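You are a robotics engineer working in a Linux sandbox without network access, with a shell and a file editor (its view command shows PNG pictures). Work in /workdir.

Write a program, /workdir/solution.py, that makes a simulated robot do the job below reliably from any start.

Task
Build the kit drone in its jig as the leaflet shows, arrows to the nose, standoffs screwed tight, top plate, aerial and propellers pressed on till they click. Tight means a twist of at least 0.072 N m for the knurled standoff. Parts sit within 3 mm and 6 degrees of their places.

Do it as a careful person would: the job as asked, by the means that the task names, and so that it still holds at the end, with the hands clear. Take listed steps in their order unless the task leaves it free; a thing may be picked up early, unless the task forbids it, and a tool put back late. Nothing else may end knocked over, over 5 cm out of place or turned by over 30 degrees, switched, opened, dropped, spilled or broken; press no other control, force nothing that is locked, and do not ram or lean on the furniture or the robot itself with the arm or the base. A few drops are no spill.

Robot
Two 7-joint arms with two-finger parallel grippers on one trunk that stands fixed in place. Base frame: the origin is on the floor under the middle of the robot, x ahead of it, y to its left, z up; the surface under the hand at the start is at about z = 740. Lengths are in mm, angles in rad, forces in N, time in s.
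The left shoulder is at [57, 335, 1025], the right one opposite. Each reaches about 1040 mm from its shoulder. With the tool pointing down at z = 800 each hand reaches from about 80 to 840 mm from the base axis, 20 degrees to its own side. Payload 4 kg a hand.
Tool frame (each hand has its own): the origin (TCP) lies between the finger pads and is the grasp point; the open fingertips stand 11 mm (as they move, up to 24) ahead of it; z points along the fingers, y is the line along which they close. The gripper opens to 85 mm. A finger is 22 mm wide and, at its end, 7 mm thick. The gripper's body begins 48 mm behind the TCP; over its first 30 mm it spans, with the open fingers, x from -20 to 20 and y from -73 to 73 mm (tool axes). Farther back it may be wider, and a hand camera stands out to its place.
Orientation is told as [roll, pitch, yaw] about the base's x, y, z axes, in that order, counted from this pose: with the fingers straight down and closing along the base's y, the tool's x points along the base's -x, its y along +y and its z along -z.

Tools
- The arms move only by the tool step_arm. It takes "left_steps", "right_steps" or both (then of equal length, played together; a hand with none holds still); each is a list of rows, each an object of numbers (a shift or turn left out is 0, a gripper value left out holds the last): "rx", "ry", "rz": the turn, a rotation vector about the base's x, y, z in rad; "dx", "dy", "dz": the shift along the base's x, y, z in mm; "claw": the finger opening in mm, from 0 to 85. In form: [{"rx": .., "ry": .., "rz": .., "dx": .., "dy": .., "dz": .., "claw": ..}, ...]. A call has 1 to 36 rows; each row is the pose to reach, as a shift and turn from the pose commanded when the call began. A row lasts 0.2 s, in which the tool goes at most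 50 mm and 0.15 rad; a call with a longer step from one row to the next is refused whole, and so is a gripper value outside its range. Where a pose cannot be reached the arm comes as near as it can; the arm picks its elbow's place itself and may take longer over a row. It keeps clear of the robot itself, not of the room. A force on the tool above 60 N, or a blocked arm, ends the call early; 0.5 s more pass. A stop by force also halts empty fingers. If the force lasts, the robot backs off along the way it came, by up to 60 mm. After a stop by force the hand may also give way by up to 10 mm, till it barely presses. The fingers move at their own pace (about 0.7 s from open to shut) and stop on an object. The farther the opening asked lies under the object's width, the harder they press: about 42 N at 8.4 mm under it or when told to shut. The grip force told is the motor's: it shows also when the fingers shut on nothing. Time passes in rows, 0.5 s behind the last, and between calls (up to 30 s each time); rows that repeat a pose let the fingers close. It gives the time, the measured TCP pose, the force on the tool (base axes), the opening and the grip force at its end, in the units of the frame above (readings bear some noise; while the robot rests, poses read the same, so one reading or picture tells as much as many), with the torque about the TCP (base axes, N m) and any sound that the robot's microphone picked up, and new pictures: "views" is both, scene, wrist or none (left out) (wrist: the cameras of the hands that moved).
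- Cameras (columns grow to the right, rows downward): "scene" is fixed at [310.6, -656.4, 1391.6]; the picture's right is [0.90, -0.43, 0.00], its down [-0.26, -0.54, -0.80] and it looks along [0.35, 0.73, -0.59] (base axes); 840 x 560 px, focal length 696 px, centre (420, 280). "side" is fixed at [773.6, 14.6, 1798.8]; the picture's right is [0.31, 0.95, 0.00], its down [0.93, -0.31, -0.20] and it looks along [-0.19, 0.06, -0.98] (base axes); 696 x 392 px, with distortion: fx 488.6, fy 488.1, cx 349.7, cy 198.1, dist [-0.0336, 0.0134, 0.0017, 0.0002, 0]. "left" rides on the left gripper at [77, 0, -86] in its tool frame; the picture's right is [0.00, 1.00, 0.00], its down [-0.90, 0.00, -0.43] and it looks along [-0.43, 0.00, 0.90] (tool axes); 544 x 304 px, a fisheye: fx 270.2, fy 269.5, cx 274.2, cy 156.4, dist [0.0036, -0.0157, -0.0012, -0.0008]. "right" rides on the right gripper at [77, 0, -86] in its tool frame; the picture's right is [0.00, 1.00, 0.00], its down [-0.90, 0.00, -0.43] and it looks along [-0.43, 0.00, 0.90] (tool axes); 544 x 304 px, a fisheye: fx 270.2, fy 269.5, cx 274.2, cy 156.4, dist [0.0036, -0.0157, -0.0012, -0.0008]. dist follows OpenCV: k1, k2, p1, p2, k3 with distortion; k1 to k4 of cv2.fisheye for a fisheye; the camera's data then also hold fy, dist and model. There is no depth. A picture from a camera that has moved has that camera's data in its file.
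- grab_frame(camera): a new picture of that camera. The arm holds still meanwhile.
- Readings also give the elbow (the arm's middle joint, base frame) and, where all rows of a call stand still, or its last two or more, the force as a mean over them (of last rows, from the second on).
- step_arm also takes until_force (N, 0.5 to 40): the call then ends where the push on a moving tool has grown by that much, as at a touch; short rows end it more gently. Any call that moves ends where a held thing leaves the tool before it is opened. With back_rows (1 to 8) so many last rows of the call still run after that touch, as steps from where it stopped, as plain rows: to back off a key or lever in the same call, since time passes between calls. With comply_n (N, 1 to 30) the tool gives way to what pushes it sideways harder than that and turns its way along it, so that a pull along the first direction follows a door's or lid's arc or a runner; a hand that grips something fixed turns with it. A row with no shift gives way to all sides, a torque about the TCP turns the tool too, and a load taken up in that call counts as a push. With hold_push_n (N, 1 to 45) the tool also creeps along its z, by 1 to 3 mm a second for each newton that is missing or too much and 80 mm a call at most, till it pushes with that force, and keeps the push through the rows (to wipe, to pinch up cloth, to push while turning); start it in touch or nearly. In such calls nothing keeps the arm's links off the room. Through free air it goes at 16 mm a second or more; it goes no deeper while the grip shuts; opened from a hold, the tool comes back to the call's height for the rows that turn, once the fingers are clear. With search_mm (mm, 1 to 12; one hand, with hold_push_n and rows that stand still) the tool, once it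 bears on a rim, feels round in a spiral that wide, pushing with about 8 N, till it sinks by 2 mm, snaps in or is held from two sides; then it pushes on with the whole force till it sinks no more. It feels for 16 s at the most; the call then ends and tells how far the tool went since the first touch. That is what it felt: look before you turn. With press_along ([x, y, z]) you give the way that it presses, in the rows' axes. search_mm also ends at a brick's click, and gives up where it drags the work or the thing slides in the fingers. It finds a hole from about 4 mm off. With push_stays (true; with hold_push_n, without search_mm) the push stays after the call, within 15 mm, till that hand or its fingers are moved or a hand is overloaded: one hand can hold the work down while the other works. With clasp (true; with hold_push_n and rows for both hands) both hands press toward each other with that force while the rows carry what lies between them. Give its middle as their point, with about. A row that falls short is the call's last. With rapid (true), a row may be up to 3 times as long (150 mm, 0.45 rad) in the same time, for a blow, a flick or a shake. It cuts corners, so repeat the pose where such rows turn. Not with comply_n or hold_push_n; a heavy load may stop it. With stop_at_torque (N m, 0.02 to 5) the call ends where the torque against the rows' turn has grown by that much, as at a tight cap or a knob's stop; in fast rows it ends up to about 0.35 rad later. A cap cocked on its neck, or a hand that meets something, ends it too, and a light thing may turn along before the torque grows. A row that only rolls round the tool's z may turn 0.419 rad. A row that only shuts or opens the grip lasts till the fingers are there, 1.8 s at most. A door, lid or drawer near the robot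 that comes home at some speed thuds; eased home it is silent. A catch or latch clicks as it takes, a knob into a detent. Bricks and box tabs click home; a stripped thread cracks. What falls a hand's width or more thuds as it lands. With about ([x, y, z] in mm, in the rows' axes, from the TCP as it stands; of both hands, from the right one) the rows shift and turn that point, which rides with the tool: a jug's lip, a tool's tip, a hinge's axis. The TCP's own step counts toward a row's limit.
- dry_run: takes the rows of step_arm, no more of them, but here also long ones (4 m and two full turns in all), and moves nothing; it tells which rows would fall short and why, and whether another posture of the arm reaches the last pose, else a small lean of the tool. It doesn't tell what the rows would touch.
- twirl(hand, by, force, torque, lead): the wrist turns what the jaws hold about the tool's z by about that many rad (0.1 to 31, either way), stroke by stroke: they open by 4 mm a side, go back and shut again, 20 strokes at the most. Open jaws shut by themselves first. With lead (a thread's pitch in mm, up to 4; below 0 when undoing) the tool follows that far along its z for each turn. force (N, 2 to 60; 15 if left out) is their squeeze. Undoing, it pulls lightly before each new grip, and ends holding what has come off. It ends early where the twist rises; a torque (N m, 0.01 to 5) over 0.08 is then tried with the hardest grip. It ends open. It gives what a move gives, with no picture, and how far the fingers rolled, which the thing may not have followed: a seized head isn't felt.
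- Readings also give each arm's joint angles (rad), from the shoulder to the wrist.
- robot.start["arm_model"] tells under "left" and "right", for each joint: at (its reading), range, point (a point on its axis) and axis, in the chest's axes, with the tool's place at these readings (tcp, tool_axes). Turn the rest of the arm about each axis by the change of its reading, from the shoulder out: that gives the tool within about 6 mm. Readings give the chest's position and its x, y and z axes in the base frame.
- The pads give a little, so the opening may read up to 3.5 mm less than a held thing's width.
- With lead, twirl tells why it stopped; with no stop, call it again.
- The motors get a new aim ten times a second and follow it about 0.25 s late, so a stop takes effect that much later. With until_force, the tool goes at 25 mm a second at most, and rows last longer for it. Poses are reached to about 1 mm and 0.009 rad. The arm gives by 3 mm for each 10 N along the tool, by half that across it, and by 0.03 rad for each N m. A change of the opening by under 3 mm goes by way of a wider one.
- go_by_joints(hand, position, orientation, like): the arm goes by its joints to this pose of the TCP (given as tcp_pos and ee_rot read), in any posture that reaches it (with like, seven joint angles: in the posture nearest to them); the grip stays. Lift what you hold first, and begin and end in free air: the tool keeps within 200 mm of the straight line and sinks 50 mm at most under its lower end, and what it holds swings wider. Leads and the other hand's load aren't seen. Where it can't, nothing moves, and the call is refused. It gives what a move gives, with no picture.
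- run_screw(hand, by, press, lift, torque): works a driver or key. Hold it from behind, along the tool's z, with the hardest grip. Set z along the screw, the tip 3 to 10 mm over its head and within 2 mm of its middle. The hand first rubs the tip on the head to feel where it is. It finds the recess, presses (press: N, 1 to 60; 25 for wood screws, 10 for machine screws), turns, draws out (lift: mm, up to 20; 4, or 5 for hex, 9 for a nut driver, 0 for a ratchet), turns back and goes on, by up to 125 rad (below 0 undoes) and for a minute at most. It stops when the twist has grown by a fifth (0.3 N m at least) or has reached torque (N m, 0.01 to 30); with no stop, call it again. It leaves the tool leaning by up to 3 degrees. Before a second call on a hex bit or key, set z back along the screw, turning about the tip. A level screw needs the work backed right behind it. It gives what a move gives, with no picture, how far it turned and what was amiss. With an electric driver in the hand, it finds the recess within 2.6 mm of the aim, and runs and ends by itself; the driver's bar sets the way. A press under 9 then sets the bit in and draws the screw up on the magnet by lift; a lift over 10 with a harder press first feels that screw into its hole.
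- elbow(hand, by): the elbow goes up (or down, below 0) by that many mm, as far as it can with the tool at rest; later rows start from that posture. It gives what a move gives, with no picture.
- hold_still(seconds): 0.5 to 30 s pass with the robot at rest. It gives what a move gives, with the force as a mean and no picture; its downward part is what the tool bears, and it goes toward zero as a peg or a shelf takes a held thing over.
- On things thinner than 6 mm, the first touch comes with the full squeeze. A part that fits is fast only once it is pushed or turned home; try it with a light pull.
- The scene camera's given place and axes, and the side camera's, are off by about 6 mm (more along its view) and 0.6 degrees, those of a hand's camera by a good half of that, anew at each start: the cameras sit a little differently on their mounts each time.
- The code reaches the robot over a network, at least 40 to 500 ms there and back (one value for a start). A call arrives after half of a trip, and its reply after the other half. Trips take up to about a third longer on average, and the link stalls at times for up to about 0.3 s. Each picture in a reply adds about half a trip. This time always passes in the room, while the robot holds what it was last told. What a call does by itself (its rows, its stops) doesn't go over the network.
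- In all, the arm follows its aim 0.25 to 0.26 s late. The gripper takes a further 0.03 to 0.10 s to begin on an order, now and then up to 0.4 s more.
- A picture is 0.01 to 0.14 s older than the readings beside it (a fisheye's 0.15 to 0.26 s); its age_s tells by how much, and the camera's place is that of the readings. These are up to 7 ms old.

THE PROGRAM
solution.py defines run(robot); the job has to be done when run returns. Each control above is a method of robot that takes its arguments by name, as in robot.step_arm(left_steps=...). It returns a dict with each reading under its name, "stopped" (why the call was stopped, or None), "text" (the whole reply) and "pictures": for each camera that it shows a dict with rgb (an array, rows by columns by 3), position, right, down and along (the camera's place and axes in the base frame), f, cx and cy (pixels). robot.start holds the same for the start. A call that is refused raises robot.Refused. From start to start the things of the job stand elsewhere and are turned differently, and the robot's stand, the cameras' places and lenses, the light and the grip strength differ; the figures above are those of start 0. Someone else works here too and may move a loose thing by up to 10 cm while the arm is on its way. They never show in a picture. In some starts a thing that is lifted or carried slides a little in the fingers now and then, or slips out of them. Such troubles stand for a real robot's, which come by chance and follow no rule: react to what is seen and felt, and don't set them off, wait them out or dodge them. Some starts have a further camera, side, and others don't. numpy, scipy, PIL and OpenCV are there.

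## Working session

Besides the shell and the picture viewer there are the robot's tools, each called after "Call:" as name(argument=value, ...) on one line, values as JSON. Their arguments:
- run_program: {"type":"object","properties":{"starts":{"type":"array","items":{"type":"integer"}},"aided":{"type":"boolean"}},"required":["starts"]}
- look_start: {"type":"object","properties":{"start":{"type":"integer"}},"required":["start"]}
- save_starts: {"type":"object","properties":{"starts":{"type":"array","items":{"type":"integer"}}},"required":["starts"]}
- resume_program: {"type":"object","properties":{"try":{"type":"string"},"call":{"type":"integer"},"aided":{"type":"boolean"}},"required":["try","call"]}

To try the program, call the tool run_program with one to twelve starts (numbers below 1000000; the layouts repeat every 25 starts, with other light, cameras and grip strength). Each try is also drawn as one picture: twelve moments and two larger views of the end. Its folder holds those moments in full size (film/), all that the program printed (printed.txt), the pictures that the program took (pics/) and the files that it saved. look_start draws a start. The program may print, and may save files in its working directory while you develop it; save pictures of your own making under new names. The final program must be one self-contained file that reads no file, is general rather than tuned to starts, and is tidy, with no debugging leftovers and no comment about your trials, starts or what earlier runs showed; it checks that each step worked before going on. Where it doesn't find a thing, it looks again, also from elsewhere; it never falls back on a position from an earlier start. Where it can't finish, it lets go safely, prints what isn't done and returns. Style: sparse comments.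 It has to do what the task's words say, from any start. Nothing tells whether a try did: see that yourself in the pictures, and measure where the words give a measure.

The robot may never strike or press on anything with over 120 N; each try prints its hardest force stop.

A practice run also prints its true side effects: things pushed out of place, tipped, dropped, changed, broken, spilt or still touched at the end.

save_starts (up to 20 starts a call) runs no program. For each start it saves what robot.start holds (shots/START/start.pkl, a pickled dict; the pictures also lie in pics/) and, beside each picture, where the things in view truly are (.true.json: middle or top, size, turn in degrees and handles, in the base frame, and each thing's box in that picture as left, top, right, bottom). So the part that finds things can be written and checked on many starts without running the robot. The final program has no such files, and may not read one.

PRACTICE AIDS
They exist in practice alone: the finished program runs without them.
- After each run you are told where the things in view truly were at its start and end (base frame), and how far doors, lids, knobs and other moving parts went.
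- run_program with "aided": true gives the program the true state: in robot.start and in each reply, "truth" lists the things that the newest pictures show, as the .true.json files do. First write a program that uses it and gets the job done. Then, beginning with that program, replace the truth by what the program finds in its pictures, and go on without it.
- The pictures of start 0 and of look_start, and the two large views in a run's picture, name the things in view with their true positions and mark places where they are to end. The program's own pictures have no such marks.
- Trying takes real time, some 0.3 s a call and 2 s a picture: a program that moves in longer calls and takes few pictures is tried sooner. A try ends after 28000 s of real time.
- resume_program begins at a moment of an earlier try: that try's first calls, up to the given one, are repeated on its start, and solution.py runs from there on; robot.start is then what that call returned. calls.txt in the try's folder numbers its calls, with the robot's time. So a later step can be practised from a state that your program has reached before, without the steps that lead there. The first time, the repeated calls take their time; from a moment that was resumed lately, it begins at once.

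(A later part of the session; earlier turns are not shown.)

```bash
cd /workdir && cat src/f_find.py src/g_bench.py
```

```text
# ---------------------------------------------------------------- finding things

TABLE, CELL = 740, 5
LIKELY, SURE = 0.45, 0.62
GRID = np.moveaxis(np.mgrid[220:980:CELL, -640:640:CELL, 0:1][..., 0], 0, -1).astype(float)
LEVELS = np.r_[0, 7, 14, 22, 30, 40, 55, 70:291:20]
LEAFLET_SLOPE = 1.9
SHUFFLES = [(*spread, 0) for spread in ((2.5, 0, 0), (1, 0, 0), (0.4, 0.3, 0), (1.5, 0.1, 0), (0, 0, 14),
                                        (1.5, 0, 4), (0.4, 0.25, 1), (0.7, 0, 2), (0.4, 0, 1))]
TUMBLES = [(0, 0, 25, 0)] + [np.multiply(spread, 0.85 ** k) for k in range(10)
                             for spread in ((0.7, 0, 2, 0.4), (2.5, 0.05, 5, 0.05))]


def best_first(entries):
    return sorted(entries, key=lambda entry: -entry[0])


def disc(radius):
    return cv2.getStructuringElement(cv2.MORPH_ELLIPSE, (int(radius / CELL) * 2 + 1,) * 2)


def share_seen(views, paint, height):
    """For each cell of the table, how much it looks like the paint, trusting steep views most."""
    total, weights = 0, 1e-3
    for view in views:
        cells = view.cells(GRID + Z * height)
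        weight = view.clear[cells] * unit(GRID + Z * height - view.eye)[..., 2] ** 8
        total, weights = total + weight * view.like[paint][cells] / 255, weights + weight
    return total / weights


def find_board(views, shape):
    """The pose of a wooden board on the mat, or None."""
    low, high = shape.corners.min(0), shape.corners.max(0)
    bare = (1 - share_seen(views, MAT, TABLE - low[2])).astype(np.float32)
    around_it, guesses = np.moveaxis(np.mgrid[-34:35, -34:35], 0, -1) * CELL, []
    for yaw in np.arange(36) * np.pi / 36:
        outside = (abs(around_it @ turn(Z * yaw)[:2, :2]) - high[:2]).max(-1)
        inner, rim = outside < 0, (outside > 0) & (outside < 18)
        edge = inner & (outside > -18)
        score = cv2.filter2D(bare, -1, (inner / inner.sum() + edge / edge.sum()) / 2 - rim / rim.sum())
        guesses.append((score.max(), GRID.reshape(-1, 3)[score.argmax()], yaw))
    score, at, yaw = max(guesses, key=lambda guess: guess[0])
    if score < 0.6:
        return None
    views, ways = sorted(views, key=lambda view: norm(view.project(at + Z * TABLE) - view.centre))[:3], []
    for T in (flat(*at[:2], TABLE - low[2], yaw + a) for a in (0, np.pi)):
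        fits = [fit([view], shape, T, (9, 9, 9, 1e-3, 1e-3, 0.1), reaches=(14, 8, 4, 2)) for view in views]
        marks = [view.like[RED][view.cells(apply(F, corners.mean(0)))] / 255
                 for corners, paint in shape.solids if paint == RED for view, (F, _) in zip(views, fits)]
        middle = nudged(T, np.median([offset(T, F) for F, _ in fits], 0) * [1, 1, 1, 0, 0, 1])
        ways.append((sum(support for _, support in fits) + sum(marks), middle))
    return max(ways, key=lambda way: way[0])[1]


class Table:
    """What stands on the mat: each cell's greatest possible height, given where the mat was seen."""

    def __init__(self, views, height, boards):
        self.height, self.level = height, np.full(GRID.shape[:2], len(LEVELS) - 1)
        for shape, T in boards:
            self.forget(shape, T)
        self.boards = self.level == 0
        for view in views:
            self.carve(view)
        large = cv2.morphologyEx((self.level > 0).astype(np.uint8), cv2.MORPH_OPEN, disc(38))
        self.clutter = (cv2.dilate(large, disc(15)) > 0) & (self.level > 0)
        # Large things lie flat or, like the leaflet, lean back from their near edge.
        most = np.searchsorted(LEVELS, np.cumsum(self.clutter, 0) * CELL * LEAFLET_SLOPE)
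        self.level = np.where(self.clutter, np.minimum(self.level, most), self.level)

    def cells(self, points):
        index = ((points - GRID[0, 0])[..., :2] / CELL).round().astype(int).clip(0, np.array(self.level.shape) - 1)
        return index[..., 0], index[..., 1]

    def cluttered(self, point):
        return self.clutter[self.cells(point)]

    def carve(self, view):
        mat = cv2.erode(cv2.blur(view.like[MAT], (3, 3)), None) > 170
        for k, z in enumerate(LEVELS):
            standing = np.nonzero(self.level > k)
            points = GRID[standing] + Z * (self.height + z)
            free = mat[view.cells(points)] & (unit(view.eye - points)[:, 2] > 0.5)
            self.level[standing[0][free], standing[1][free]] = k

    def forget(self, shape, T):
        """Takes a thing whose shape is known out of the map."""
        mask = np.zeros(self.level.shape, np.uint8)
        mask[self.cells(apply(T, shape.cloud))] = 1
        self.level[cv2.dilate(mask, disc(10)) > 0] = 0

    def cloud(self):
        solid = np.arange(1, len(LEVELS)) <= ndimage.grey_opening(self.level, (2, 2))[..., None]
        i, j, k = np.nonzero(solid & ~ndimage.binary_erosion(solid, border_value=1))
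        return GRID[i, j] + np.outer(self.height + LEVELS[k + 1], Z)


class Search:
    """Looks for one kind of part in some views, passing over the things that are known already."""

    def __init__(self, kind, views, known, table):
        self.kind, self.views, self.known, self.table = kind, views, known, table
        paints = (CARBON, STEEL, WHITE) if kind.key == WHITE else (kind.key,)
        self.key = {view: view.like[kind.key] * ~view.cover(known, paints, 3) for view in views}

    def agreement(self, views, poses):
        """For poses that are turned much alike: how well the views' colours agree with the part's."""
        total, seen, shape = 0, 0.1, self.kind.shape
        for view in views:
            toward = unit(apply(inverse(poses[0]), view.eye) - shape.middle)
            points, paints, weights = shape.portrait(*np.round(toward * 5).astype(int))
            cells = view.cells(points @ poses[:, :3, :3].transpose(0, 2, 1) + poses[:, None, :3, 3])
            like = np.where(paints == self.kind.key, self.key[view][cells], view.like[(paints, *cells)])
            total, seen = total + like @ weights / 255, seen + view.clear[cells] @ weights.clip(0)
        return total / np.maximum(seen, 0.9)

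    def seeds(self):
        """Patches of the telltale paint, the best seen first: view and ray."""
        seeds = []
        for view in self.views:
            count, labels, stats, middles = cv2.connectedComponentsWithStats(
                cv2.morphologyEx((self.key[view] > 130).astype(np.uint8), cv2.MORPH_OPEN, np.ones((2, 2))))
            rays = view.rays(middles)
            for k in np.flatnonzero((stats[:, 4] > 14) & (rays[:, 2] < -0.6) & (np.arange(count) > 0)):
                distance = (self.table.height + 10 - view.eye[2]) / rays[k, 2]
                area = stats[k, 4] * (distance / view.focal[0]) ** 2
                if 25 < area < 2500:
                    merit = np.sqrt(min(area, 600)) * self.key[view][labels == k].mean() ** 2 / distance
                    seeds.append((merit / (1 + 99 * self.table.cluttered(view.eye + rays[k] * distance)), view, rays[k]))
        return [seed[1:] for seed in best_first(seeds)]

    def guesses(self, view, ray):
        """The best ways to lay the part under a seed, from that one view."""
        kind, found = self.kind, []
        for rest in kind.rests:
            span = kind.spin if abs(rest[2, 2]) > 0.99 else 2 * np.pi
            floor, ring = self.table.height + 8 - (kind.shape.corners @ rest[2]).min(), []
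            for yaw in np.arange(0, span + 1e-3, np.pi / (24 if kind.shape.radius > 30 else 8)):
                R = turn(Z * yaw) @ rest
                points, paints, weights = kind.shape.portrait(*np.round(-ray @ R * 5).astype(int))
                marks = points[(paints == kind.key) & (weights > 0)]
                if len(marks):
                    marks = np.r_[[marks.mean(0)], marks[:30]] @ R.T
                    poses = np.tile(pose(rot=R), (len(marks), 1, 1))
                    poses[:, :3, 3] = view.eye + np.outer((floor + marks[:, 2] - view.eye[2]) / ray[2], ray) - marks
                    scores = self.agreement([view], poses)
                    ring.append((scores.max(), yaw, poses[scores.argmax()]))
            kept = []
            for score, yaw, T in best_first(ring):
                if len(kept) < 4 and all(0.9 < abs(yaw - other) < span - 0.9 for other in kept):
                    kept.append(yaw)
                    found.append((score + 0.05 * (rest is kind.rests[0]), T))
        return [T for _, T in best_first(found)[:10]]

    def polish(self, T, views, ray, rounds):
        """Improves a guess by rounds of random changes: across, lengthwise, along the ray, and in tilt."""
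        rng, shape = np.random.default_rng(0), self.kind.shape
        turning = 2 / shape.radius if self.kind.spin or T[2, 2] < 0.9 else 0
        for across, along, deep, tilt in rounds:
            dice = (rng.normal(size=(7, 70)) * (np.arange(70) > 0)).T
            poses = np.tile(T, (70, 1, 1))
            turns = dice[:, 4:] @ [Z * across * turning, T[:3, 0] * tilt, T[:3, 1] * tilt * min(1, 25 / shape.radius)]
            poses[:, :3, :3] = Rotation.from_rotvec(turns).as_matrix() @ T[:3, :3]
            poses[:, :3, 3] = (apply(T, shape.middle) - poses[:, :3, :3] @ shape.middle
                               + dice[:, :4] @ [X * across, Y * across, T[:3, 0] * along * shape.radius, ray * deep])
            sunk = poses[:, 2, 3] + (poses[:, 2, :3] @ shape.corners.T).min(1) < self.table.height - 3
            scores = self.agreement(views if deep else views[:1], poses) - sunk
            T = poses[scores.argmax()]
        return scores.max() + self.favour(T), T

    def showing(self, point):
        views = [view for view in self.views if view.clear[view.cells(point)]]
        return sorted(views, key=lambda view: norm(view.eye - point))

    def measure(self, T, views):
        """Fits the part's edges, lying as it is guessed to or, if that is clearly better, tilted."""
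        others = [(shape, P) for shape, P in self.known
                  if norm(apply(P, shape.cloud) - T[:3, 3]).min() < self.kind.shape.radius + 25]
        T, support = fit(views, self.kind.shape, T, LEVEL, others, (5, 3, 2))
        tilted, better = fit(views, self.kind.shape, T, LOOSE, others, (4, 2))
        if better > support + 0.07 or T[2, 2] < 0.9:
            T, support = tilted, better - 0.02
        return (self.agreement(views, T[None])[0] + support) / 2 + self.favour(T), T

    def favour(self, T):
        return 0.05 * (T[2, 2] > 0.9 and self.kind.spin != np.pi) - 0.17 * self.table.cluttered(T[:3, 3])

    def explain(self, views, ray):
        """The best pose for a seed: lying on one of its sides or, if that is much better, propped on something."""
        lying = best_first(self.polish(T, views, ray, SHUFFLES) for T in self.guesses(views[0], ray))
        finds = best_first(self.measure(T, views) for score, T in lying[:6] if score > max(lying[0][0] - 0.15, 0.3))
        if not finds or finds[0][0] < SURE:
            propped = best_first(self.polish(T, views, ray, TUMBLES) for _, T in lying[:6])
            propped = [self.measure(T, views) for score, T in propped[:3] if score > 0.4]
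            finds = best_first([find for find in propped if not finds or find[0] > finds[0][0] + 0.07] + finds)
        return finds[:1]

    def run(self, count, near=None):
        """The best few finds as (score, pose); given a place, only those about there."""
        finds, tried, shape = [], [], self.kind.shape
        for view, ray in self.seeds():
            point = view.eye + ray * (self.table.height + 10 - view.eye[2]) / ray[2]
            if (near is not None and norm(np.cross(near - view.eye, ray)) > shape.radius + 10
                    or sum(norm(point - other) < 15 for other in tried) > 1
                    or any(norm(np.cross(apply(T, shape.cloud) - view.eye, ray)).min() < 6
                           for score, T in finds if score > SURE)):
                continue
            tried.append(point)
            finds += self.explain([view] + [other for other in self.showing(point) if other is not view][:2], ray)
            if sum(score > SURE for score, _ in finds) >= count or len(tried) > 30:
                break
        distinct = []
        for score, T in best_first(finds):
            if all(norm(apply(T, shape.middle) - apply(P, shape.middle)) > 0.25 * shape.radius + 5 for _, P in distinct):
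                distinct.append((score, T))
        return distinct[:count]


# ---------------------------------------------------------------- the workbench as it is known

SURVEY = ((360, 370), (560, 420), (760, 420), (770, 270), (760, 110), (560, 150), (360, 120))


class Part:
    def __init__(self, kind, T):
        self.kind, self.pose, self.fitted, self.tried = kind, T, False, []

    @property
    def middle(self):
        return apply(self.pose, self.kind.shape.middle)

    @property
    def upright(self):
        return self.pose[2, 2] > 0.995


class Bench:
    """Keeps track of where things are, and moves the hands among them."""

    def __init__(self, robot):
        self.link = Link(robot)
        self.hands = [Hand(self.link, name) for name in HANDS]
        self.boards, self.parts, self.rough = [], [], np.zeros((0, 3))
        self.floor, self.jig, self.table, self.stale = TABLE, None, None, False
        self.shifts = itertools.cycle((0, -30, 25, -15, 40))

    def things(self, but=None):
        held = [hand.load.part for hand in self.hands if hand.load]
        return self.boards + [(p.kind.shape, p.pose) for p in self.parts if p is not but and p not in held]

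    def beside(self, part):
        return [(shape, T) for shape, T in self.things(part)
                if norm(apply(T, shape.cloud) - part.middle).min() < part.kind.shape.radius + 25]

    def cloud(self, but=None):
        return np.concatenate([np.zeros((0, 3))] + [apply(T, shape.cloud) for shape, T in self.things(but)])

    def obstacles(self):
        points = np.r_[self.cloud(), self.rough]
        return points[points[:, 2] > self.floor + 25]

    def nearest_hand(self, point):
        return min(self.hands, key=lambda hand: norm(hand.shoulder - point) + 60 * hand.parked)

    def park(self, hand):
        if not hand.parked:
            self.travel(hand, hand.rolled(hand.park, np.clip(hand.roll, 0.7, 5.6)))

    def call_up(self, hand):
        self.park(self.hands[hand is self.hands[0]])

    def travel(self, hand, goal, claw=None):
        """Goes up, across and down, as low as is safe, drawing back first if something tall is in the way."""
        if hand.folded:
            hand.unfold()
        boxes, points, routes = hand_boxes(0, hand.opening), self.obstacles(), []
        if hand.load:
            corners = apply(hand.load.held, hand.load.part.kind.shape.corners)
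            boxes = np.r_[boxes, [[corners.min(0), corners.max(0)]]]
        for height, back in itertools.product((50, 75, 100, 130, 170), (0, 120, 240)):
            ends = [raised(T, max(0, self.floor + height - apply(T, box_corners(boxes))[:, 2].min()))
                    for T in (hand.order, goal)]
            line = max(T[0, 3] for T in ends) - back
            route = [ends[0], *(pose(X * min(0, max(line, 450) - T[0, 3])) @ T for T in ends), ends[1]]
            way = hand.path(*route, stride=25)[len(hand.path(ends[0], stride=25)) - 1:]
            crowd = max(crowding(boxes, T, points, 15) for T in way)
            stretch = max(0, max(hand.posture(T).reach for T in way) - 728)
            routes.append((2 * crowd + stretch + height / 50 + back / 100, crowd, route))
            if not crowd and not stretch:
                break
        _, crowd, route = min(routes, key=lambda entry: entry[0])
        guard = {"until_force": 5} if crowd > 1 else {}
        if not hand.move(*route, goal, claw=claw, stride=30 if hand.load else 45, **guard) or norm(hand.force) > 8:
            if not hand.near(goal, 10, 0.1) or norm(hand.force) > 8:
                raise Setback(f"the {hand.name} hand did not get through ({self.link.state['stopped']})")

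    def look_at(self, hand, point, earlier=(), distance=80, roll=None):
        """A picture of a point, from another side than the earlier views."""
        self.call_up(hand)
        points, boxes, options = self.obstacles(), hand_boxes(hand.opening, 85), []
        for farther, lean, turned in itertools.product((0, 50), (0, 0.3, 0.55), np.arange(0.5, 6, 0.4)):
            T = aim(point, 0, unit(np.cross(Z, hand.shoulder - point)) * lean) @ pose(Z * -(distance + farther))
            T = hand.rolled(hand.eased(T, point), turned)
            sight = unit(apply(T, MOUNT[:3, 3]) - point)
            fresh = min([norm(sight - unit(view.eye - point)) for view in earlier], default=1)
            cost = (min(hand.strain(T), 9) + lean + farther / 40 + 0.25 * abs(turned - (roll or hand.roll))
                    + 3 * ramp(fresh, 0.55, 0) + 2 * ramp(sight[2], 0.85, 0.5))
            options.append((cost, T))
        best = np.inf, None
        for cost, T in sorted(options, key=lambda option: option[0]):
            if cost < best[0]:
                best = min(best, (cost + 3 * crowding(boxes, T, points, 18), T), key=lambda option: option[0])
        self.travel(hand, best[1], 85)
        return hand.look()

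    def look_twice(self, hand, point, distance=80, roll=None):
        first = self.look_at(hand, point, (), distance, roll and roll + np.copysign(1.3, hand.roll - roll))
        return [first, self.look_at(hand, point, [first], distance, roll)]

    def overview(self):
        views, shift = [], next(self.shifts)
        for hand in self.hands:
            self.call_up(hand)
            for x, y in SURVEY:
                point = np.array([x, (y + shift) * hand.side, self.floor])
                self.travel(hand, hand.eased(aim(point + Z * 165, 0), point), 85)
                views.append(hand.look())
        return views

    def set_up(self):
        """Finds the jig, calibrates both cameras on it, and finds the parts."""
        views = self.overview()
        jig = find_board(views, JIG)
        if jig is None:
            raise Setback("the jig was not found")
        self.boards, middle = [(JIG, jig)], jig[:3, 3]
        for hand in self.hands[::-1]:
            self.call_up(hand)
            for k, distance in enumerate((150, 70, 100, 70, 150, 70, 150)):
                T = aim(middle, 0, unit(np.cross(Z, hand.shoulder - middle)) * 0.5 * (1 - k % 2))
                self.travel(hand, hand.eased(hand.rolled(T, 0.7 + 0.81 * k) @ pose((-25, 0, -distance)), middle))
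                views.append(hand.look())
        jig, support = calibrate([hand.camera for hand in self.hands], views, JIG, jig)
        note("jig", show(jig), support)  # DEV
        if support < 0.4:
            raise Setback("the cameras could not be calibrated on the jig")
        self.boards, self.floor = [(JIG, jig)], jig[2, 3] - JIG_HEIGHT
        for hand in self.hands:
            hand.rebase()
        tray = find_board(views, TRAY)
        if tray is not None:
            views += self.look_twice(self.nearest_hand(tray[:3, 3]), tray[:3, 3], 130)
            tray[2, 3] = self.floor - TRAY.corners[:, 2].min()
            self.boards.append((TRAY, fit(views[-2:], TRAY, tray)[0]))
        self.take_stock(views)
        self.jig = jig

    def look_round(self):
        views = self.overview()
        for _, T in self.boards:
            views += self.look_twice(self.nearest_hand(T[:3, 3]), T[:3, 3], 130)
        self.take_stock(views)

    def take_stock(self, views):
        """Maps the table anew and finds all the parts that are still loose."""
        self.table, self.stale = Table(views, self.floor, self.boards), False
        self.parts = [part for part in self.parts if part.fitted]
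        for kind, count in KIT.items():
            count -= sum(part.kind is kind for part in self.parts)
            for score, T in Search(kind, views, self.things(), self.table).run(count) if count else ():
                note("stock", kind.name, f"{score:.2f}", show(T))  # DEV
                if score > LIKELY:
                    self.parts.append(Part(kind, T))
        for shape, T in self.things():
            self.table.forget(shape, T)
        self.rough = self.table.cloud()

    def rest(self, part, views):
        """Lets a measured part stand exactly on the surface that it is on."""
        shape, T = part.kind.shape, part.pose
        if not part.kind.spin and T[2, 2] < 0.995:
            T = T @ flat(0, 0, 0, np.arctan2(T[2, 1], T[2, 0]))
        if abs(T[2, 2]) > 0.995:
            T = nudged(T, np.r_[0, 0, 0, swing(T[:3, 2], Z * np.sign(T[2, 2]))])
            low, middle = apply(T, shape.corners)[:, 2].min(), apply(T, shape.middle)
            depth = cast_all(self.boards, middle + (3.5, 0, 60), -Z[None])[0][0]
            drop = max(self.floor, middle[2] + 60 - depth) - low
            spread = RESTING if abs(drop) < 1.8 else LEVEL
            T = fit(views, shape, raised(T, drop * (spread is RESTING)), spread, self.beside(part), (3, 2))[0]
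        part.pose = T

    def spot(self, part, views, near):
        search = Search(part.kind, views, self.things(part), self.table)
        finds = search.run(1, part.middle if near else None) + ([search.measure(part.pose, views)] if near else [])
        score, T = max(finds, key=lambda find: find[0], default=(0, part.pose))
        note("spot", part.kind.name, near, f"{score:.2f}", show(T), offset(part.pose, T)[:3])  # DEV
        if score > LIKELY:
            part.pose = T
        return score

    def locate(self, part, hand, roll=None):
        """Measures a part from close by; if it has gone, looks round for it."""
        views = self.look_twice(hand, part.middle, roll=roll)
        score = self.spot(part, views, True)
        if score < SURE:
            views.append(self.look_at(hand, part.middle, views))
            score = self.spot(part, views, True)
        if score < LIKELY:
            self.stale = self.spot(part, self.look_twice(hand, part.middle, 170), False) < LIKELY
            raise Setback(f"the {part.kind.name} was not where it had been")
        self.rest(part, views)
        for view in views:
            self.table.carve(view)
        self.table.forget(part.kind.shape, part.pose)
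        self.rough = self.table.cloud()

    def free_spots(self, part, count=3):
        """Places on the bare mat, near the part and in easy reach, that have room for it and the fingers."""
        taken = (self.table.level > 0) | self.table.boards
        taken[self.table.cells(self.cloud(part))] = True
        room = ndimage.distance_transform_edt(~taken) * CELL - part.kind.shape.radius
        far = np.max([norm(GRID[..., :2] - hand.shoulder[:2]) for hand in self.hands], 0)
        cost = (np.maximum(45 - room, 0) ** 2 / 100 + np.maximum(far - 690, 0) / 20
                + np.maximum(360 - GRID[..., 0], 0) / 50 + norm(GRID[..., :2] - part.middle[:2]) / 500)
        spots = []
        for _ in range(count):
            spots.append(GRID.reshape(-1, 3)[cost.argmin()] + Z * self.floor)
            cost[norm(GRID[..., :2] - spots[-1][:2]) < 80] = np.inf
        return spots
```

```bash
cd /workdir && cat src/h_build.py; cat dev/hooks.py
```

```text
# ---------------------------------------------------------------- taking hold

PITCHES = (0, 0.15, -0.15, 0.3, -0.3, 0.45, -0.45, 0.62, -0.62, 0.785, -0.785)


class Grip:
    """A hold on a part: where the tool takes it, its pose in the tool frame, its width, and the room it needs."""

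    def __init__(self, part, take, held, width, span, cost):
        self.part, self.take, self.held, self.width, self.span, self.view = part, take, held, width, span, None
        hidden = ramp(-held[0, 3], 10, 60)
        again = sum(ramp(norm(offset(held, old) / [20, 20, 20, 1, 1, 1]), 0.6, 0) for old in part.tried)
        self.cost = cost + hidden + 0.7 * again

    def tool(self, T):
        return T @ inverse(self.held)


def pinches(part, sites):
    """The grips on a part as it lies. A blade turns flat between the pads and rolls its propeller with it."""
    shape = part.kind.shape
    floor = apply(part.pose, shape.corners)[:, 2].min() + 1.2
    for (middle, axis, width, bite), sign, pitch in itertools.product(sites, (1, -1), PITCHES):
        T, span = part.pose, width
        y, at = sign * T[:3, :3] @ axis, apply(T, middle)
        if not width:
            across = unit(np.cross(T[:3, 0], Z))
            across *= np.sign(across @ y)
            T, y, span = pose(at, turn(swing(y, across))) @ pose(-at) @ T, across, round(3 + 13 * abs(y[2]))
        if abs(y[2]) > 0.62:
            continue
        z = unit(y * y[2] - Z)
        R = np.column_stack([np.cross(y, z), y, z]) @ turn(Y * pitch)
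        for corner in (7, 0) if abs(pitch) > 0.7 else (7,):
            tip = at + R @ (corner * np.clip(R[2, 0] / 0.6, -1, 1), 0, bite)
            lowest, wanted = tip[2] - 11.2 * abs(R[2, 0]), at[2] + bite * z[2]
            allowed = max(wanted, floor + (width / 2 + 11) * abs(y[2]))
            take = pose(tip + z / z[2] * (allowed - lowest) - R[:, 2] * fingertip(width), R)
            free = gap(hand_boxes(span + 2, span + 7), take, apply(part.pose, shape.cloud)) > -2 * (not width)
            if free and (allowed < at[2] or not width):
                yield Grip(part, take, inverse(take) @ T, width, span, 1.2 * abs(pitch) + 2 * abs(y[2]))


def scoops(part):
    """Rough grips from straight above, for a part that lies anyhow."""
    cloud = apply(part.pose, part.kind.shape.cloud)
    for yaw, along in itertools.product(np.arange(24) * np.pi / 12, (0, 9, -9, 20, -20)):
        T = aim(part.middle, yaw) @ pose(X * along)
        local = apply(inverse(T), cloud)
        local = local[abs(local[:, 0]) < 11.2]
        if len(local) < 20:
            continue
        low, high = local[:, 1].min(), local[:, 1].max()
        one, two = (local[abs(local[:, 1] - side) < 1.2][:, ::2] for side in (low, high))
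        width, skew = high - low, norm(one[:, None] - two).min() / (high - low)
        for bite in (7, 4, 2) if width < 70 else ():
            take = T @ pose((0, (low + high) / 2, max(one[:, 1].min(), two[:, 1].min()) + bite - fingertip(width)))
            if gap(hand_boxes(width + 2, width + 7), take, cloud) > 0:
                yield Grip(part, take, inverse(take) @ part.pose, width, width, 2 + 4 * skew + 3 / bite + abs(along) / 20)


def laid(grip):
    """The pose in which a held part is left on the origin, as nearly upright as the hand can lean."""
    shape, lean = grip.part.kind.shape, swing(-Z, grip.held[:3, 2])
    for most in (1.15, 1, 0.79) if norm(lean) > 2 else (0.79,):
        tool = pose(rot=DOWN @ turn(-unit(lean) * min(norm(lean), most)))
        T = tool @ grip.held
        low = apply(T, shape.corners)[:, 2].min()
        hand_low = apply(tool, box_corners(hand_boxes(grip.width + 2, grip.width + 7)))[:, 2].min() - 1
        if low < hand_low + 5:
            break
    return pose(-np.r_[apply(T, shape.middle)[:2], min(low, hand_low)]) @ T


def layings(grip, spots):
    T = laid(grip)
    return [flat(*spot, yaw) @ T for spot in spots for yaw in np.arange(12) * np.pi / 6]


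class Room:
    """Judges tool poses by the arm's reach and by the room that the things about leave for the hand."""

    def __init__(self, bench, part):
        self.floor, self.cloud, self.rough, self.known = bench.floor, bench.cloud(part), bench.rough, {}
        self.tall = self.rough[self.rough[:, 2] > self.floor + 35]

    def judge(self, T, width):
        """The cost of opening the fingers here, and how wide to open them."""
        key = (width, *T.round(2).ravel())
            self.known[key] = np.inf, width + 7
            cloud = self.cloud[norm(self.cloud - T[:3, 3]) < 160]
            for extra, cost in ((14, 0), (10, 0.1), (7, 0.3), (4, 1)):
                boxes = hand_boxes(width + 2, width + extra)
                if apply(T, box_corners(boxes))[:, 2].min() > self.floor + 0.4 and gap(boxes, T, cloud) > 0.3:
                    tight = 1.5 * ramp(gap(boxes, T, cloud - 3 * Z), 3, 0)
                    cost += tight + 0.5 * ramp(gap(boxes, T, self.rough), 3, -4) + crowding(boxes, T, self.tall, 10)
                    self.known[key] = min(self.known[key], (cost, width + extra))
                    if not tight:
                        break

    def cost(self, hand, T, width):
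        strain = max(hand.strain(T), hand.strain(raised(T, 30))) + 3 * ramp(T[1, 3] * hand.side, -180, -330)
        return strain + self.judge(T, width)[0] if strain < np.inf else strain


def plan(bench, grips, goals_for, most=np.inf):
    """The easiest hand, grip and goal, given the goals that each grip allows; None if all cost too much."""
    grips = list(grips)
    if not grips:
        return None
    room, best = Room(bench, grips[0].part), None
    starts = [(grip.cost + room.cost(hand, grip.take, grip.span) + 0.1 * hand.parked, hand, grip)
              for hand in bench.hands for grip in grips]
    for cost, hand, grip in sorted(starts, key=lambda start: start[0]):
        roll = hand.posture(grip.take).roll
        cost += 0.03 * abs(roll - hand.roll)
        for goal in goals_for(grip) if cost < most else ():
            T = grip.tool(goal)
            total = cost + 0.03 * abs(hand.posture(T).roll - roll)
            if total < most:
                total += room.cost(hand, T, grip.width)
                if total < most:
                    most, best = total, (hand, grip, goal)
    if best:  # DEV
        note("plan", grip.part.kind.name, best[0].name, f"{most:.2f} {best[1].cost:.2f} w={best[1].width}")  # DEV
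    return best


# ---------------------------------------------------------------- building

TRIES, TORQUES = 20, (0.11, 0.1, 0.09, 0.085, 0.081)
PECKS = [(0, 0), (0, 0)] + [(r * np.cos(a), r * np.sin(a)) for r in (1.3, 2.4) for a in np.arange(4) * 2.4 + r]


class Seat:
    """A part's place on the drone, with heights above it: the part meets its guides at rim, is in them below
    engaged, and is let go at drop where the fingers can't follow it all the way."""

    def __init__(self, kind, place, rim, engaged, force, base=None, drop=0):
        self.kind, self.place, self.rim, self.engaged, self.force = kind, place, rim, engaged, force
        self.base, self.drop, self.part = base, drop, None
        self.clicks = kind in (TOP, AERIAL, *PROPELLERS.values())

    def goals(self, jig):
        return [jig @ self.place @ flat(0, 0, 0, yaw) for yaw in np.arange(0, 6.2, self.kind.spin or np.pi / 8)]

    def miss(self, jig, T):
        """How far a pose is off this seat: sideways, upward and by angle."""
        miss = min((offset(goal, T) for goal in self.goals(jig)), key=lambda miss: norm(miss[3:]))
        return norm(miss[:2]), miss[2], norm(miss[3:] if self.kind.spin else miss[3:5])


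def build_order():
    paint = {corner: BLUE if corner[0] == corner[1] else ORANGE for corner in CORNERS}
    plate = Seat(BOTTOM, pose(), 6, 1.5, 6)
    arms = {c: Seat(ARMS[paint[c]], arm_seat(*c), 15.7, 2, 12, plate) for c in CORNERS}
    return [plate, *arms.values(),
            *(Seat(POST, arm_seat(*c, PLATE + ARM), 10.7, 6.2, 6, plate) for c in CORNERS),
            Seat(BOARDS[GREEN], pose(Z * PLATE), 18.7, 4, 8, plate, drop=2.5),
            Seat(BOARDS[RED], pose(Z * (PLATE + BOARD)), 10.7, 2, 10, plate),
            Seat(CAMERA, pose((CRADLE_X, 0, PLATE)), 8.5, 2, 6, plate),
            Seat(TOP, pose(Z * (PLATE + ARM + STANDOFF + 0.5)), 6.5, 3, 8, plate),
            Seat(AERIAL, pose((SOCKET_X, 0, SOCKET - 10)), 10, 8.2, 4, plate),
            *(Seat(PROPELLERS[paint[c]], arm_seat(*c) @ pose((ARM_LENGTH, 0, BELL)), 10.7, 6.5, 4, arms[c])
              for c in sorted(CORNERS, key=lambda c: paint[c] == BLUE))]


class Builder(Bench):
    def holding(self, hand):
        return abs(hand.opening - hand.load.width) < 4

    def reach_down(self, hand, T, part):
        if not hand.move(T, stride=5, until_force=4) and not hand.near(T, 2, 0.03):
            raise Setback(f"a finger met something beside the {part.kind.name}")

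    def take(self, hand, grip):
        """Shuts the fingers on a part, after a last look that it is still there."""
        part, shape, T = grip.part, grip.part.kind.shape, grip.take
        part.tried.append(grip.held)
        self.call_up(hand)
        self.travel(hand, raised(T, 50), Room(self, part).judge(T, grip.span)[1])
        seen, support = fit([hand.look()], shape, part.pose, RESTING, self.beside(part), (4, 2))
        note("hover", part.kind.name, f"{support:.2f}", offset(part.pose, seen) * DEG)  # DEV
        if support < 0.2 or norm(apply(seen, shape.middle) - part.middle) > 2.5:
            raise Setback(f"the {part.kind.name} has moved")
        self.reach_down(hand, T, part)
        hand.grip(grip.width - 9)
        grip.held = nudged(pose(), offset(pose(), inverse(hand.tool) @ T) * [1, 0, 1, 0, 1, 0]) @ grip.held
        grip.view = hand.look()
        support = fit([grip.view], shape, grip.view.tool @ grip.held, LOOSE, reaches=(3, 2))[1]
        note("taken", part.kind.name, f"{support:.2f} {grip.width:.1f} {hand.opening}", DEV['held'](part.kind.name, grip.held))  # DEV
        if not -5.5 < hand.opening - grip.width < 4.5 or (part.upright and grip.width and support < 0.2):
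            raise Setback(f"the fingers did not close well on the {part.kind.name}")
        if abs(hand.opening - grip.width) > 2:
            grip.width = hand.opening
            hand.grip(grip.width - 9)
        hand.load = grip

    def pick(self, hand, grip):
        self.take(hand, grip)
        if not hand.move(raised(hand.order, 25), stride=5, until_force=15) or not self.holding(hand):
            raise Setback(f"the {grip.part.kind.name} did not come up")
        DEV['picked'](self, hand)  # DEV

    def check_hold(self, hand, view):
        """Makes sure that the part has not slid. The aerial can't be stood down, so its slide is allowed for."""
        grip, kind = hand.load, hand.load.part.kind
        if not self.holding(hand):
            raise Setback(f"the {kind.name} slipped out of the fingers")
        motion, alike = slide(grip.view, view, kind.shape, grip.held)
        note("hold", kind.name, f"{alike:.2f}", motion is not None and offset(grip.held, motion @ grip.held) * DEG, DEV['held'](kind.name, grip.held))  # DEV
        if motion is not None and kind is AERIAL and alike > 0.45:
            grip.held, grip.view = motion @ grip.held, view
        elif motion is not None or alike < 0.3:
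            raise Setback(f"the {kind.name} has slid in the fingers")

    def sight(self, hand, view, seat, goal):
        """The goal, shifted to where the view shows the part that bears the seat; those have some play."""
        if not seat.base:
            return goal
        base = seat.base.part
        others = self.beside(base) + [(seat.kind.shape, view.tool @ hand.load.held)]
        T, support = fit([view], base.kind.shape, base.pose, (2, 2, 0.05, 1e-3, 1e-3, 0.03), others, (6, 3, 2))
        if support > 0.35 and Edges(view, base.kind.shape, T, others, 2).weight.sum() > 0.9 * base.kind.shape.radius:
            base.pose = T
        miss = offset(self.jig @ seat.place, base.pose @ inverse(seat.base.place) @ seat.place)
        note("sight", f"{support:.2f}", miss * DEG)  # DEV
        return nudged(goal, miss * [1, 1, 0, 0, 0, base.kind is BOTTOM])

    def let_go(self, hand):
        grip = hand.load
        if hand.force[2] > 2:
            hand.play([raised(hand.order, 0.6 * hand.force[2])])
        grip.part.pose, hand.load = hand.tool @ grip.held, None
        hand.grip(Room(self, grip.part).judge(raised(hand.tool, 1), grip.width)[1])
        for _ in range(3 * (abs(hand.tool[2, 1]) > 0.3)):
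            hand.move(hand.order @ pose(Z * -5))
            hand.grip(hand.opening + 9)
        hand.move(hand.order @ pose(Z * -35), stride=9)

    def put_down(self, hand, goal):
        T = hand.load.tool(goal)
        self.travel(hand, raised(T, 20))
        hand.move(raised(T, -1), stride=2.5, until_force=3)
        self.let_go(hand)

    def lay_aside(self, hand):
        """Puts what the hand holds on a free spot, upright if it can."""
        grip = hand.load
        grip.part.pose, room = hand.tool @ grip.held, Room(self, grip.part)
        self.put_down(hand, min(layings(grip, self.free_spots(grip.part)), key=lambda T: room.cost(
            hand, grip.tool(T), grip.width) + 0.1 * abs(hand.posture(grip.tool(T)).roll - hand.roll)))
        grip.part.tried.clear()

    def fetch(self, part):
        """Brings a part that is awkward to take onto a free spot, upright."""
        grips = [*pinches(part, part.kind.fetches), *scoops(part)]
        spots, middle = self.free_spots(part), part.kind.shape.middle
        for grip in grips:
            T = laid(grip)
            grip.cost += 4 * norm(swing(T[:3, 2], Z)) + abs(apply(T, middle)[2] - middle[2]) / 8
        way = plan(self, grips, lambda grip: layings(grip, spots))
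        if way is None:
            raise Setback(f"there is no way to take the {part.kind.name}")
        hand, grip, goal = way
        self.pick(hand, grip)
        self.put_down(hand, goal)
        part.tried.clear()

    def insert(self, hand, seat, goal):
        """Lowers the held part into its guides, feeling for them if it lands on their rim."""
        grip = hand.load
        self.travel(hand, raised(grip.tool(goal), seat.rim + 12))
        for shift in PECKS:
            view = hand.look()
            self.check_hold(hand, view)
            T = pose((*shift, 0)) @ grip.tool(self.sight(hand, view, seat, goal))
            hand.move(raised(T, seat.rim + 3), stride=4, until_force=seat.force)
            if self.holding(hand):
                hand.move(raised(T, -3), stride=1.2, until_force=seat.force)
            note("peck", seat.kind.name, np.array(shift), offset(T, hand.tool)[:3], hand.force, self.link.state.get("heard"))  # DEV
            if offset(T, hand.tool)[2] < seat.engaged and self.holding(hand):
                return
            hand.move(raised(T, seat.rim + 8), stride=8)
        raise Setback(f"the {seat.kind.name} did not go in")

    def press(self, hand, clicks):
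        """Pushes straight down in small steps until more clicks have been heard, then takes the push off."""
        start = hand.tool
        spot = start[:2, 3]
        for _ in range(14):
            force = hand.force
            if force[2] > 21 or self.link.clicks > clicks:
                break
            shift = (spot - hand.tool[:2, 3] + 0.3 * force[:2] * (norm(force[:2]) > 1.5)
                     - 0.6 * unit(spot - hand.shoulder[:2]) * (force[2] > 2))
            hand.play([pose((*shift, -3)) @ hand.order])
        hand.move(raised(start, hand.tool[2, 3] - start[2, 3]), stride=5)

    def screw(self, part, point):
        """Spins a standoff down its stud in long strokes, then tightens it as far as the grip allows. Tells whether
        one of the torques was reached."""
        T = aim(point + Z * (15 + fingertip(12)), 0)
        hand = min(self.hands, key=lambda h: h.strain(h.rolled(T, np.pi)) + 0.3 * h.parked)
        T = hand.rolled(T, 2 * np.pi - 0.5)
        self.call_up(hand)
        self.travel(hand, raised(T, 30), 22)
        self.reach_down(hand, T, part)

        def stroke(way):
            return [hand.order @ flat(0, 0, 0, way * 0.405 * k) for k in range(14)]

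        for _ in range(10):
            if not hand.play(stroke(1), 8.5, stop_at_torque=0.04):
                break
            hand.play(stroke(-1) + [T], 19)
        note("strokes", _)  # DEV
        for torque in TORQUES:
            reply = self.link.call("twirl", hand=hand.name, by=1.5, force=60, torque=torque, lead=0.8)
            note("screw", torque, reply["stopped"], reply.get("fingers rolled"))  # DEV
            hand.rebase()
            if "torque asked" in reply["text"]:
                break
            hand.move(aim(T[:3, 3], lean_and_yaw(hand.order)[1]))
        hand.move(raised(hand.order, 35), stride=12)
        return "torque asked" in reply["text"]

    def inspect(self, part, seat):
        """Measures a placed part, and tells whether it sits where it should."""
        goal = min(seat.goals(self.jig), key=lambda goal: norm(offset(goal, part.pose)[3:]))
        point = apply(goal, part.kind.shape.middle)
        views = self.look_twice(self.nearest_hand(point), point)
        score, part.pose = Search(part.kind, views, self.things(part), self.table).measure(goal, views)
        note("inspect", part.kind.name, f"{score:.2f}", offset(goal, part.pose) * DEG)  # DEV
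        aside, above, angle = seat.miss(self.jig, part.pose)
        return score > (0.36 if part.kind is CAMERA else LIKELY) and aside < 3 and abs(above) < 2 and angle < 0.09

    def attempt(self, seat):
        """One step toward filling a seat: a look round, a fetch, or the fitting itself."""
        kind, goals = seat.kind, [raised(goal, seat.drop) for goal in seat.goals(self.jig)]
        loose = [part for part in self.parts if part.kind is kind and not part.fitted]
        if self.stale or not loose:
            return self.look_round()
        part = min(loose, key=lambda p: norm(p.middle - goals[0][:3, 3]))
        way = plan(self, pinches(part, kind.grips), lambda _: goals, 3)
        hand = way[0] if way else self.nearest_hand(part.middle)
        self.locate(part, hand, way and hand.posture(way[1].take).roll)

        aside, above, angle = seat.miss(self.jig, part.pose)
        caught, clicks = aside < 4 and above < seat.engaged and part.upright, self.link.clicks
        if caught and seat.clicks and angle < 0.5:
            way = plan(self, pinches(part, kind.grips), lambda _: [part.pose])
            if not way:
                raise Setback(f"there is no way to press the {kind.name}")
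            hand, grip, goal = way
            self.take(hand, grip)
        elif not (caught and kind is POST):
            most = np.inf if kind is AERIAL else 2.5 * part.upright
            way = plan(self, pinches(part, kind.grips), lambda _: goals, most)
            if not way:
                return self.fetch(part)
            hand, grip, goal = way
            self.pick(hand, grip)
            self.insert(hand, seat, raised(goal, -seat.drop))
        if seat.clicks:
            self.press(hand, clicks)
            if seat.base.kind is not BOTTOM:
                # An arm swings a little on its pins; its propeller is the handle to centre it by.
                hand.move(pose(offset(hand.order, grip.tool(goal))[:3] * (1, 1, 0)) @ hand.order, until_force=4)
        if hand.load:
            self.let_go(hand)

        tight = kind is not POST or self.screw(part, (seat.base.part.pose @ seat.place)[:3, 3])
        if (self.inspect(part, seat) and tight) or (seat.clicks and self.link.clicks > clicks):
            seat.part, part.fitted = part, True

    def recover(self):
        """Leaves both hands empty and clear of the work."""
        for hand in self.hands * 3:
            with contextlib.suppress(Setback):
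                if hand.load and self.holding(hand) and "left the tool" not in str(self.link.state.get("stopped")):
                    self.lay_aside(hand)
        for hand in self.hands:
            if hand.load and self.holding(hand):
                hand.move(raised(hand.order, self.floor + 40 - hand.order[2, 3]), stride=5, until_force=3)
            if hand.load:
                part = hand.load.part
                part.pose, hand.load = hand.tool @ hand.load.held, None
                part.pose[2, 3] = self.floor + 5
            if hand.tool[2, 3] < self.floor + 130:
                hand.grip(hand.opening + 12)
                hand.move(hand.order @ pose(Z * -40), stride=8)

    def persist(self, step, done):
        """Repeats a step until it is done, looking round afresh after every third setback."""
        setbacks = 0
        for _ in range(TRIES):
            try:
                step()
            except Setback as setback:
                print(f"Setback: {setback}.")
                note("SETBACK", setback)  # DEV
                setbacks += 1
                self.stale |= setbacks % 3 == 0
                self.recover()
            if done():
                return True
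        return False

    def build(self, seats):
        if self.persist(self.set_up, lambda: self.jig is not None):
            for seat in seats:
                checkpoint(self, seats, seat)  # DEV
                if not self.persist(lambda: self.attempt(seat), lambda: seat.part):
                    break


def run(robot):
    builder, seats = Builder(robot), build_order()
    builder.build(seats)
    for hand in builder.hands:
        builder.persist(lambda: builder.park(hand), lambda: hand.parked)
    missing = [seat.kind.name for seat in seats if not seat.part]
    print("Not fitted: " + ", ".join(missing) + "." if missing else "The drone is built.")


# ---- DEV hooks
import pickle, time, os
np.set_printoptions(suppress=True, precision=2, linewidth=170)
DEV = dict(n=0, t=0, pics=0, log=open('trace.txt', 'w', buffering=1), t0=time.time())
def trace(control, a, r):
    DEV['n'] += 1
    DEV['t'] = r.get('t', DEV['t'])
    h = a.get('hand') or a.get('camera') or ('left' if 'left_steps' in a else 'right')
    std = ('t:', 'left_', 'right_', 'chest', 'left joints', 'right joints', 'taken')
    extra = ' | '.join(l for l in r['text'].split('\n') if not l.startswith(std))
    rows = a.get(h + '_steps', [])
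    s = f"{DEV['n']} t={DEV['t']} {control} {h} n={len(rows)} { {k: v for k, v in a.items() if not k.endswith('steps') and k not in ('hand', 'camera')} }"
    if rows: s += f" d={np.array([rows[-1].get(k, 0) for k in ('dx', 'dy', 'dz')])} claw={rows[0].get('claw')}"
    if h + '_tcp_pos' in r: s += f" p={r[h + '_tcp_pos']} r={r[h + '_ee_rot']} F={r[h + '_contact_force']} M={r[h + '_torque']} o={r[h + '_opening']} g={r[h + '_gripper_force']}" + (f" q={r[h + '_joint angles']}" if len(rows) > 4 else '')
    DEV['last'] = s + ' ' + extra
    print(DEV['last'], file=DEV['log'])
def keep(view, picture, hand):
    view.n = DEV['n']
    p = dict(picture, hand=hand.name, n=DEV['n'], opening=hand.opening, truth=hand.link.state.get('truth'), cal=(hand.camera.mount, hand.camera.bias), tag=DEV.get('tag'))
    p['rgb'] = cv2.imencode('.png', p['rgb'])[1]
    with open('views.pkl', 'ab') as f: pickle.dump(p, f)
def note(*a):
    print('#', *a, file=DEV['log'])
def show(T):
    return f"{T[:3, 3]} yaw={np.degrees(heading(T)):.1f} tilt={np.degrees(np.arccos(np.clip(T[2, 2], -1, 1))):.1f}"
DEG = np.array([1, 1, 1, 57.3, 57.3, 57.3])
def _held(*a):
    with open('held.pkl', 'ab') as f: pickle.dump((DEV['n'],) + a, f)
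    return DEV['n']
DEV['held'] = _held
DEV['picked'] = lambda b, h: None
RESTORE = None
def checkpoint(b, seats, seat):
    k = seats.index(seat)
    note('CHECKPOINT', k, 'call', DEV['n'], 't', DEV['t'])
    pickle.dump(dict(jig=b.jig, floor=b.floor, boards=[T for _, T in b.boards], table=b.table.__dict__, seats=[b.parts.index(s.part) for s in seats[:k]],
                     parts=[(p.kind.name, p.pose, p.fitted) for p in b.parts], state={k: v for k, v in b.link.state.items() if k != 'pictures'},
                     hands=[(h.camera.__dict__, h.biases, h.order, h.doubt) for h in b.hands]), open(f'cp{k}.pkl', 'wb'))
def restore(b, seats, name):
    d = pickle.load(open(name, 'rb'))
    b.jig, b.floor, b.boards = d['jig'], d['floor'], list(zip((JIG, TRAY), d['boards']))
    b.table = Table.__new__(Table); b.table.__dict__.update(d['table']); b.rough = b.table.cloud()
    for n, T, f in d['parts']:
        b.parts.append(Part(next(k for k in KIT if k.name == n), T)); b.parts[-1].fitted = f
    for s, i in zip(seats, d.get('seats', ())): s.part = b.parts[i]
    for h, (c, bi, o, do) in zip(b.hands, d['hands']):
        h.camera.__dict__.update(c); h.biases = bi; h.order, h.doubt = (o, do) if h.near(o, 3, .03) else (h.tool, 1.0)
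_link, _build = Link.__init__, Builder.build
def _init(self, robot):
    _link(self, robot)
    if RESTORE: self.state = {**pickle.load(open(RESTORE, 'rb'))['state'], **self.state}
def _rebuild(self, seats):
    if not RESTORE: _build(self, seats)
    else:
        restore(self, seats, RESTORE)
        for seat in seats:
            if not seat.part:
                checkpoint(self, seats, seat)
                if not self.persist(lambda: self.attempt(seat), lambda: seat.part): break
    print("done", sum(p.fitted for p in self.parts), DEV['t'], round(time.time() - DEV['t0']), round(time.process_time()))
Link.__init__, Builder.build = _init, _rebuild
```

```bash
cd /workdir && for s in 301 311 315; do echo == $s; grep -E '^# ' runs/026_start$s/trace.txt | awk '/CHECKPOINT 11/{f=1} /CHECKPOINT 12/{f=0} f' | cut -c1-170; done
```

```text
== 301
# CHECKPOINT 11 call 732 t 2077.2
# spot camera True 0.83 [806.25 218.85 739.83] yaw=96.0 tilt=0.0 [-0.22  0.01  0.05]
# plan camera left 0.40 0.36 w=26.8
# hover camera 0.76 [ 0.1  -0.05  0.   -0.   -0.   -0.07]
# taken camera 0.54 26.8 27.4 746
# plan camera left 0.12 0.00 w=19
# spot camera True 0.68 [595.01 101.25 739.9 ] yaw=90.7 tilt=0.0 [-0.05  0.01  0.06]
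# plan camera left 0.07 0.00 w=19
# hover camera 0.69 [-0.18 -0.25  0.    0.01  0.    0.2 ]
# taken camera 0.49 19.0 19.2 764
# DROP camera [557.98  23.66 815.44] yaw=127.7 tilt=0.3
# SETBACK the left hand did not get through (the held thing left the tool)
# plan camera right 0.20 0.01 w=19
# spot camera True 0.08 [559.51  22.42 741.77] yaw=126.8 tilt=0.3 [ 1.52 -1.24 -3.07]
# spot camera True 0.08 [560.67  22.54 741.1 ] yaw=128.6 tilt=0.3 [ 2.68 -1.12 -3.74]
# spot camera False 0.64 [602.42  49.82 739.1 ] yaw=67.7 tilt=0.0 [44.44 26.16 -5.74]
# SETBACK the camera was not where it had been
# plan camera right 0.18 0.00 w=19
# spot camera True 0.71 [601.98  50.03 739.47] yaw=69.3 tilt=0.0 [-0.43  0.2   0.37]
# plan camera right 0.07 0.00 w=19
# hover camera 0.62 [ 0.09  0.06  0.   -0.01  0.   -1.72]
# taken camera 0.44 19.0 19.3 798
# hold camera 0.56 False 802
# sight 0.54 [-0.18 -0.77 -0.07 -0.01 -0.03  0.25]
# peck camera [0 0] [0.85 0.62 8.78] [0.1 0.  0.9] thud
# hold camera 0.50 False 807
# sight 0.56 [ 0.04 -0.42 -0.09 -0.02 -0.05  0.2 ]
# peck camera [0 0] [0.14 0.17 0.38] [ 0.2 -0.3  0.9] thud
# inspect camera 0.44 [ 0.89 -0.71 -0.8   0.   -0.    0.69]
== 311
# CHECKPOINT 11 call 1034 t 2550.6
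# plan camera left 0.14 0.00 w=19
# spot camera True 0.80 [691.4  308.52 739.25] yaw=112.0 tilt=0.0 [-0.16  0.02 -0.67]
# plan camera left 0.12 0.00 w=19
# hover camera 0.73 [-0.02 -0.05 -0.    0.01  0.   -0.5 ]
# taken camera 0.64 19.0 18.6 1047
# DROP camera [614.09 187.65 814.02] yaw=140.3 tilt=0.4
# SETBACK the left hand did not get through (the held thing left the tool)
# plan camera left 0.25 0.00 w=19
# spot camera True 0.05 [614.41 190.86 744.76] yaw=144.9 tilt=0.4 [ 0.31  3.2  -0.1 ]
# spot camera True 0.71 [636.75 222.92 758.66] yaw=109.1 tilt=179.3 [22.65 35.27 13.8 ]
# plan camera left 7.57 7.23 w=19
# hover camera 0.55 [-0.32  0.02 -0.02 -0.    0.    0.23]
# taken camera 0.72 19.0 18.8 1068
# spot camera True 0.80 [500.01 213.36 757.11] yaw=-119.2 tilt=91.3 [ 0.1   0.19 -0.35]
# plan camera left 1.12 1.04 w=19
# hover camera 0.59 [ 0.31  1.3  -0.01  0.    0.01  1.52]
# taken camera 0.51 19.0 19.1 1087
# plan camera left 0.05 0.00 w=19
# spot camera True 0.76 [497.48 209.64 758.65] yaw=1.0 tilt=179.6 [ 0.41  0.62 18.54]
# plan camera left 6.51 6.37 w=19
# hover camera 0.51 [-0.1  -0.16  0.01 -0.    0.   -0.37]
# taken camera 0.59 19.0 18.8 1105
# spot camera True 0.79 [504.48 228.78 739.6 ] yaw=-96.1 tilt=0.0 [  3.81  14.31 -15.59]
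# plan camera left 0.04 0.00 w=19
# hover camera 0.76 [0.06 0.29 0.   0.   0.   0.48]
# taken camera 0.49 19.0 18.9 1123
# SETBACK the left hand did not get through (stopped in row 11 (left hand): the held thing left the tool; the commanded pose is now the measured one)
# spot camera True 0.08 [504.39  94.21 743.15] yaw=-147.1 tilt=0.2 [ 0.59 -0.08 -1.71]
# spot camera True 0.13 [501.5   94.01 744.12] yaw=-138.0 tilt=0.2 [-2.29 -0.28 -0.74]
# spot camera False 0.18 [ 609.69 -176.71  744.63] yaw=-149.8 tilt=0.0 [ 105.9  -271.     -0.23]
# SETBACK the camera was not where it had been
# stock top plate 0.86 [719.29 -66.69 751.35] yaw=-86.2 tilt=0.0
# stock blue propeller 0.88 [ 609.77 -209.89  745.34] yaw=84.9 tilt=0.0
# stock blue propeller 0.80 [ 477.38 -219.9   755.67] yaw=89.6 tilt=0.0
# stock orange propeller 0.70 [ 553.37 -219.9   755.66] yaw=90.5 tilt=0.0
# stock orange propeller 0.68 [ 515.41 -219.87  755.64] yaw=90.4 tilt=0.0
# stock aerial 0.81 [ 721.31 -214.69  747.72] yaw=2.0 tilt=0.0
# stock camera 0.73 [580.89 239.17 739.37] yaw=-90.0 tilt=0.0
# plan camera left 0.17 0.00 w=19
# spot camera True 0.77 [580.7  239.25 739.68] yaw=-87.4 tilt=0.0 [-0.19  0.08  0.31]
# plan camera left 0.05 0.00 w=19
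# hover camera 0.62 [ 0.36 -0.07  0.01  0.    0.   -0.88]
# taken camera 0.52 19.0 19.4 1213
# hold camera 0.57 False 1217
# sight 0.60 [-0.22  0.04 -0.04  0.05  0.08  0.23]
# peck camera [0 0] [ 0.07 -0.21  1.39] [-0.2 -0.2  0.4] None
# inspect camera 0.46 [ 0.58 -0.29  0.69 -0.01  0.   -0.14]
== 315
# CHECKPOINT 11 call 828 t 2259.1
# plan camera left 0.13 0.00 w=19
# spot camera True 0.80 [684.01 123.27 739.88] yaw=-98.5 tilt=0.0 [ 0.16 -0.03  0.12]
# plan camera left 0.04 0.00 w=19
# hover camera 0.75 [ 0.14  0.05 -0.    0.   -0.    0.24]
# taken camera 0.76 19.0 18.8 842
# DROP camera [601.18   8.58 814.89] yaw=-135.6 tilt=0.1
# SETBACK the left hand did not get through (the held thing left the tool)
# plan camera left 0.11 0.00 w=19
# spot camera True 0.73 [618.38  11.4  739.39] yaw=160.0 tilt=0.0 [17.21  2.82 -5.72]
# plan camera left 0.07 0.00 w=19
# hover camera 0.60 [-0.15 -0.04 -0.01  0.    0.   -0.43]
# taken camera 0.66 19.0 19.3 860
# hold camera 0.96 False 864
# sight 0.56 [-0.02 -0.4   0.09 -0.01  0.04 -0.08]
# peck camera [0 0] [-0.19 -0.25  1.87] [-0.8  0.3  0.8] None
# inspect camera 0.48 [ 1.18 -0.83 -0.17 -0.   -0.   -0.39]
```

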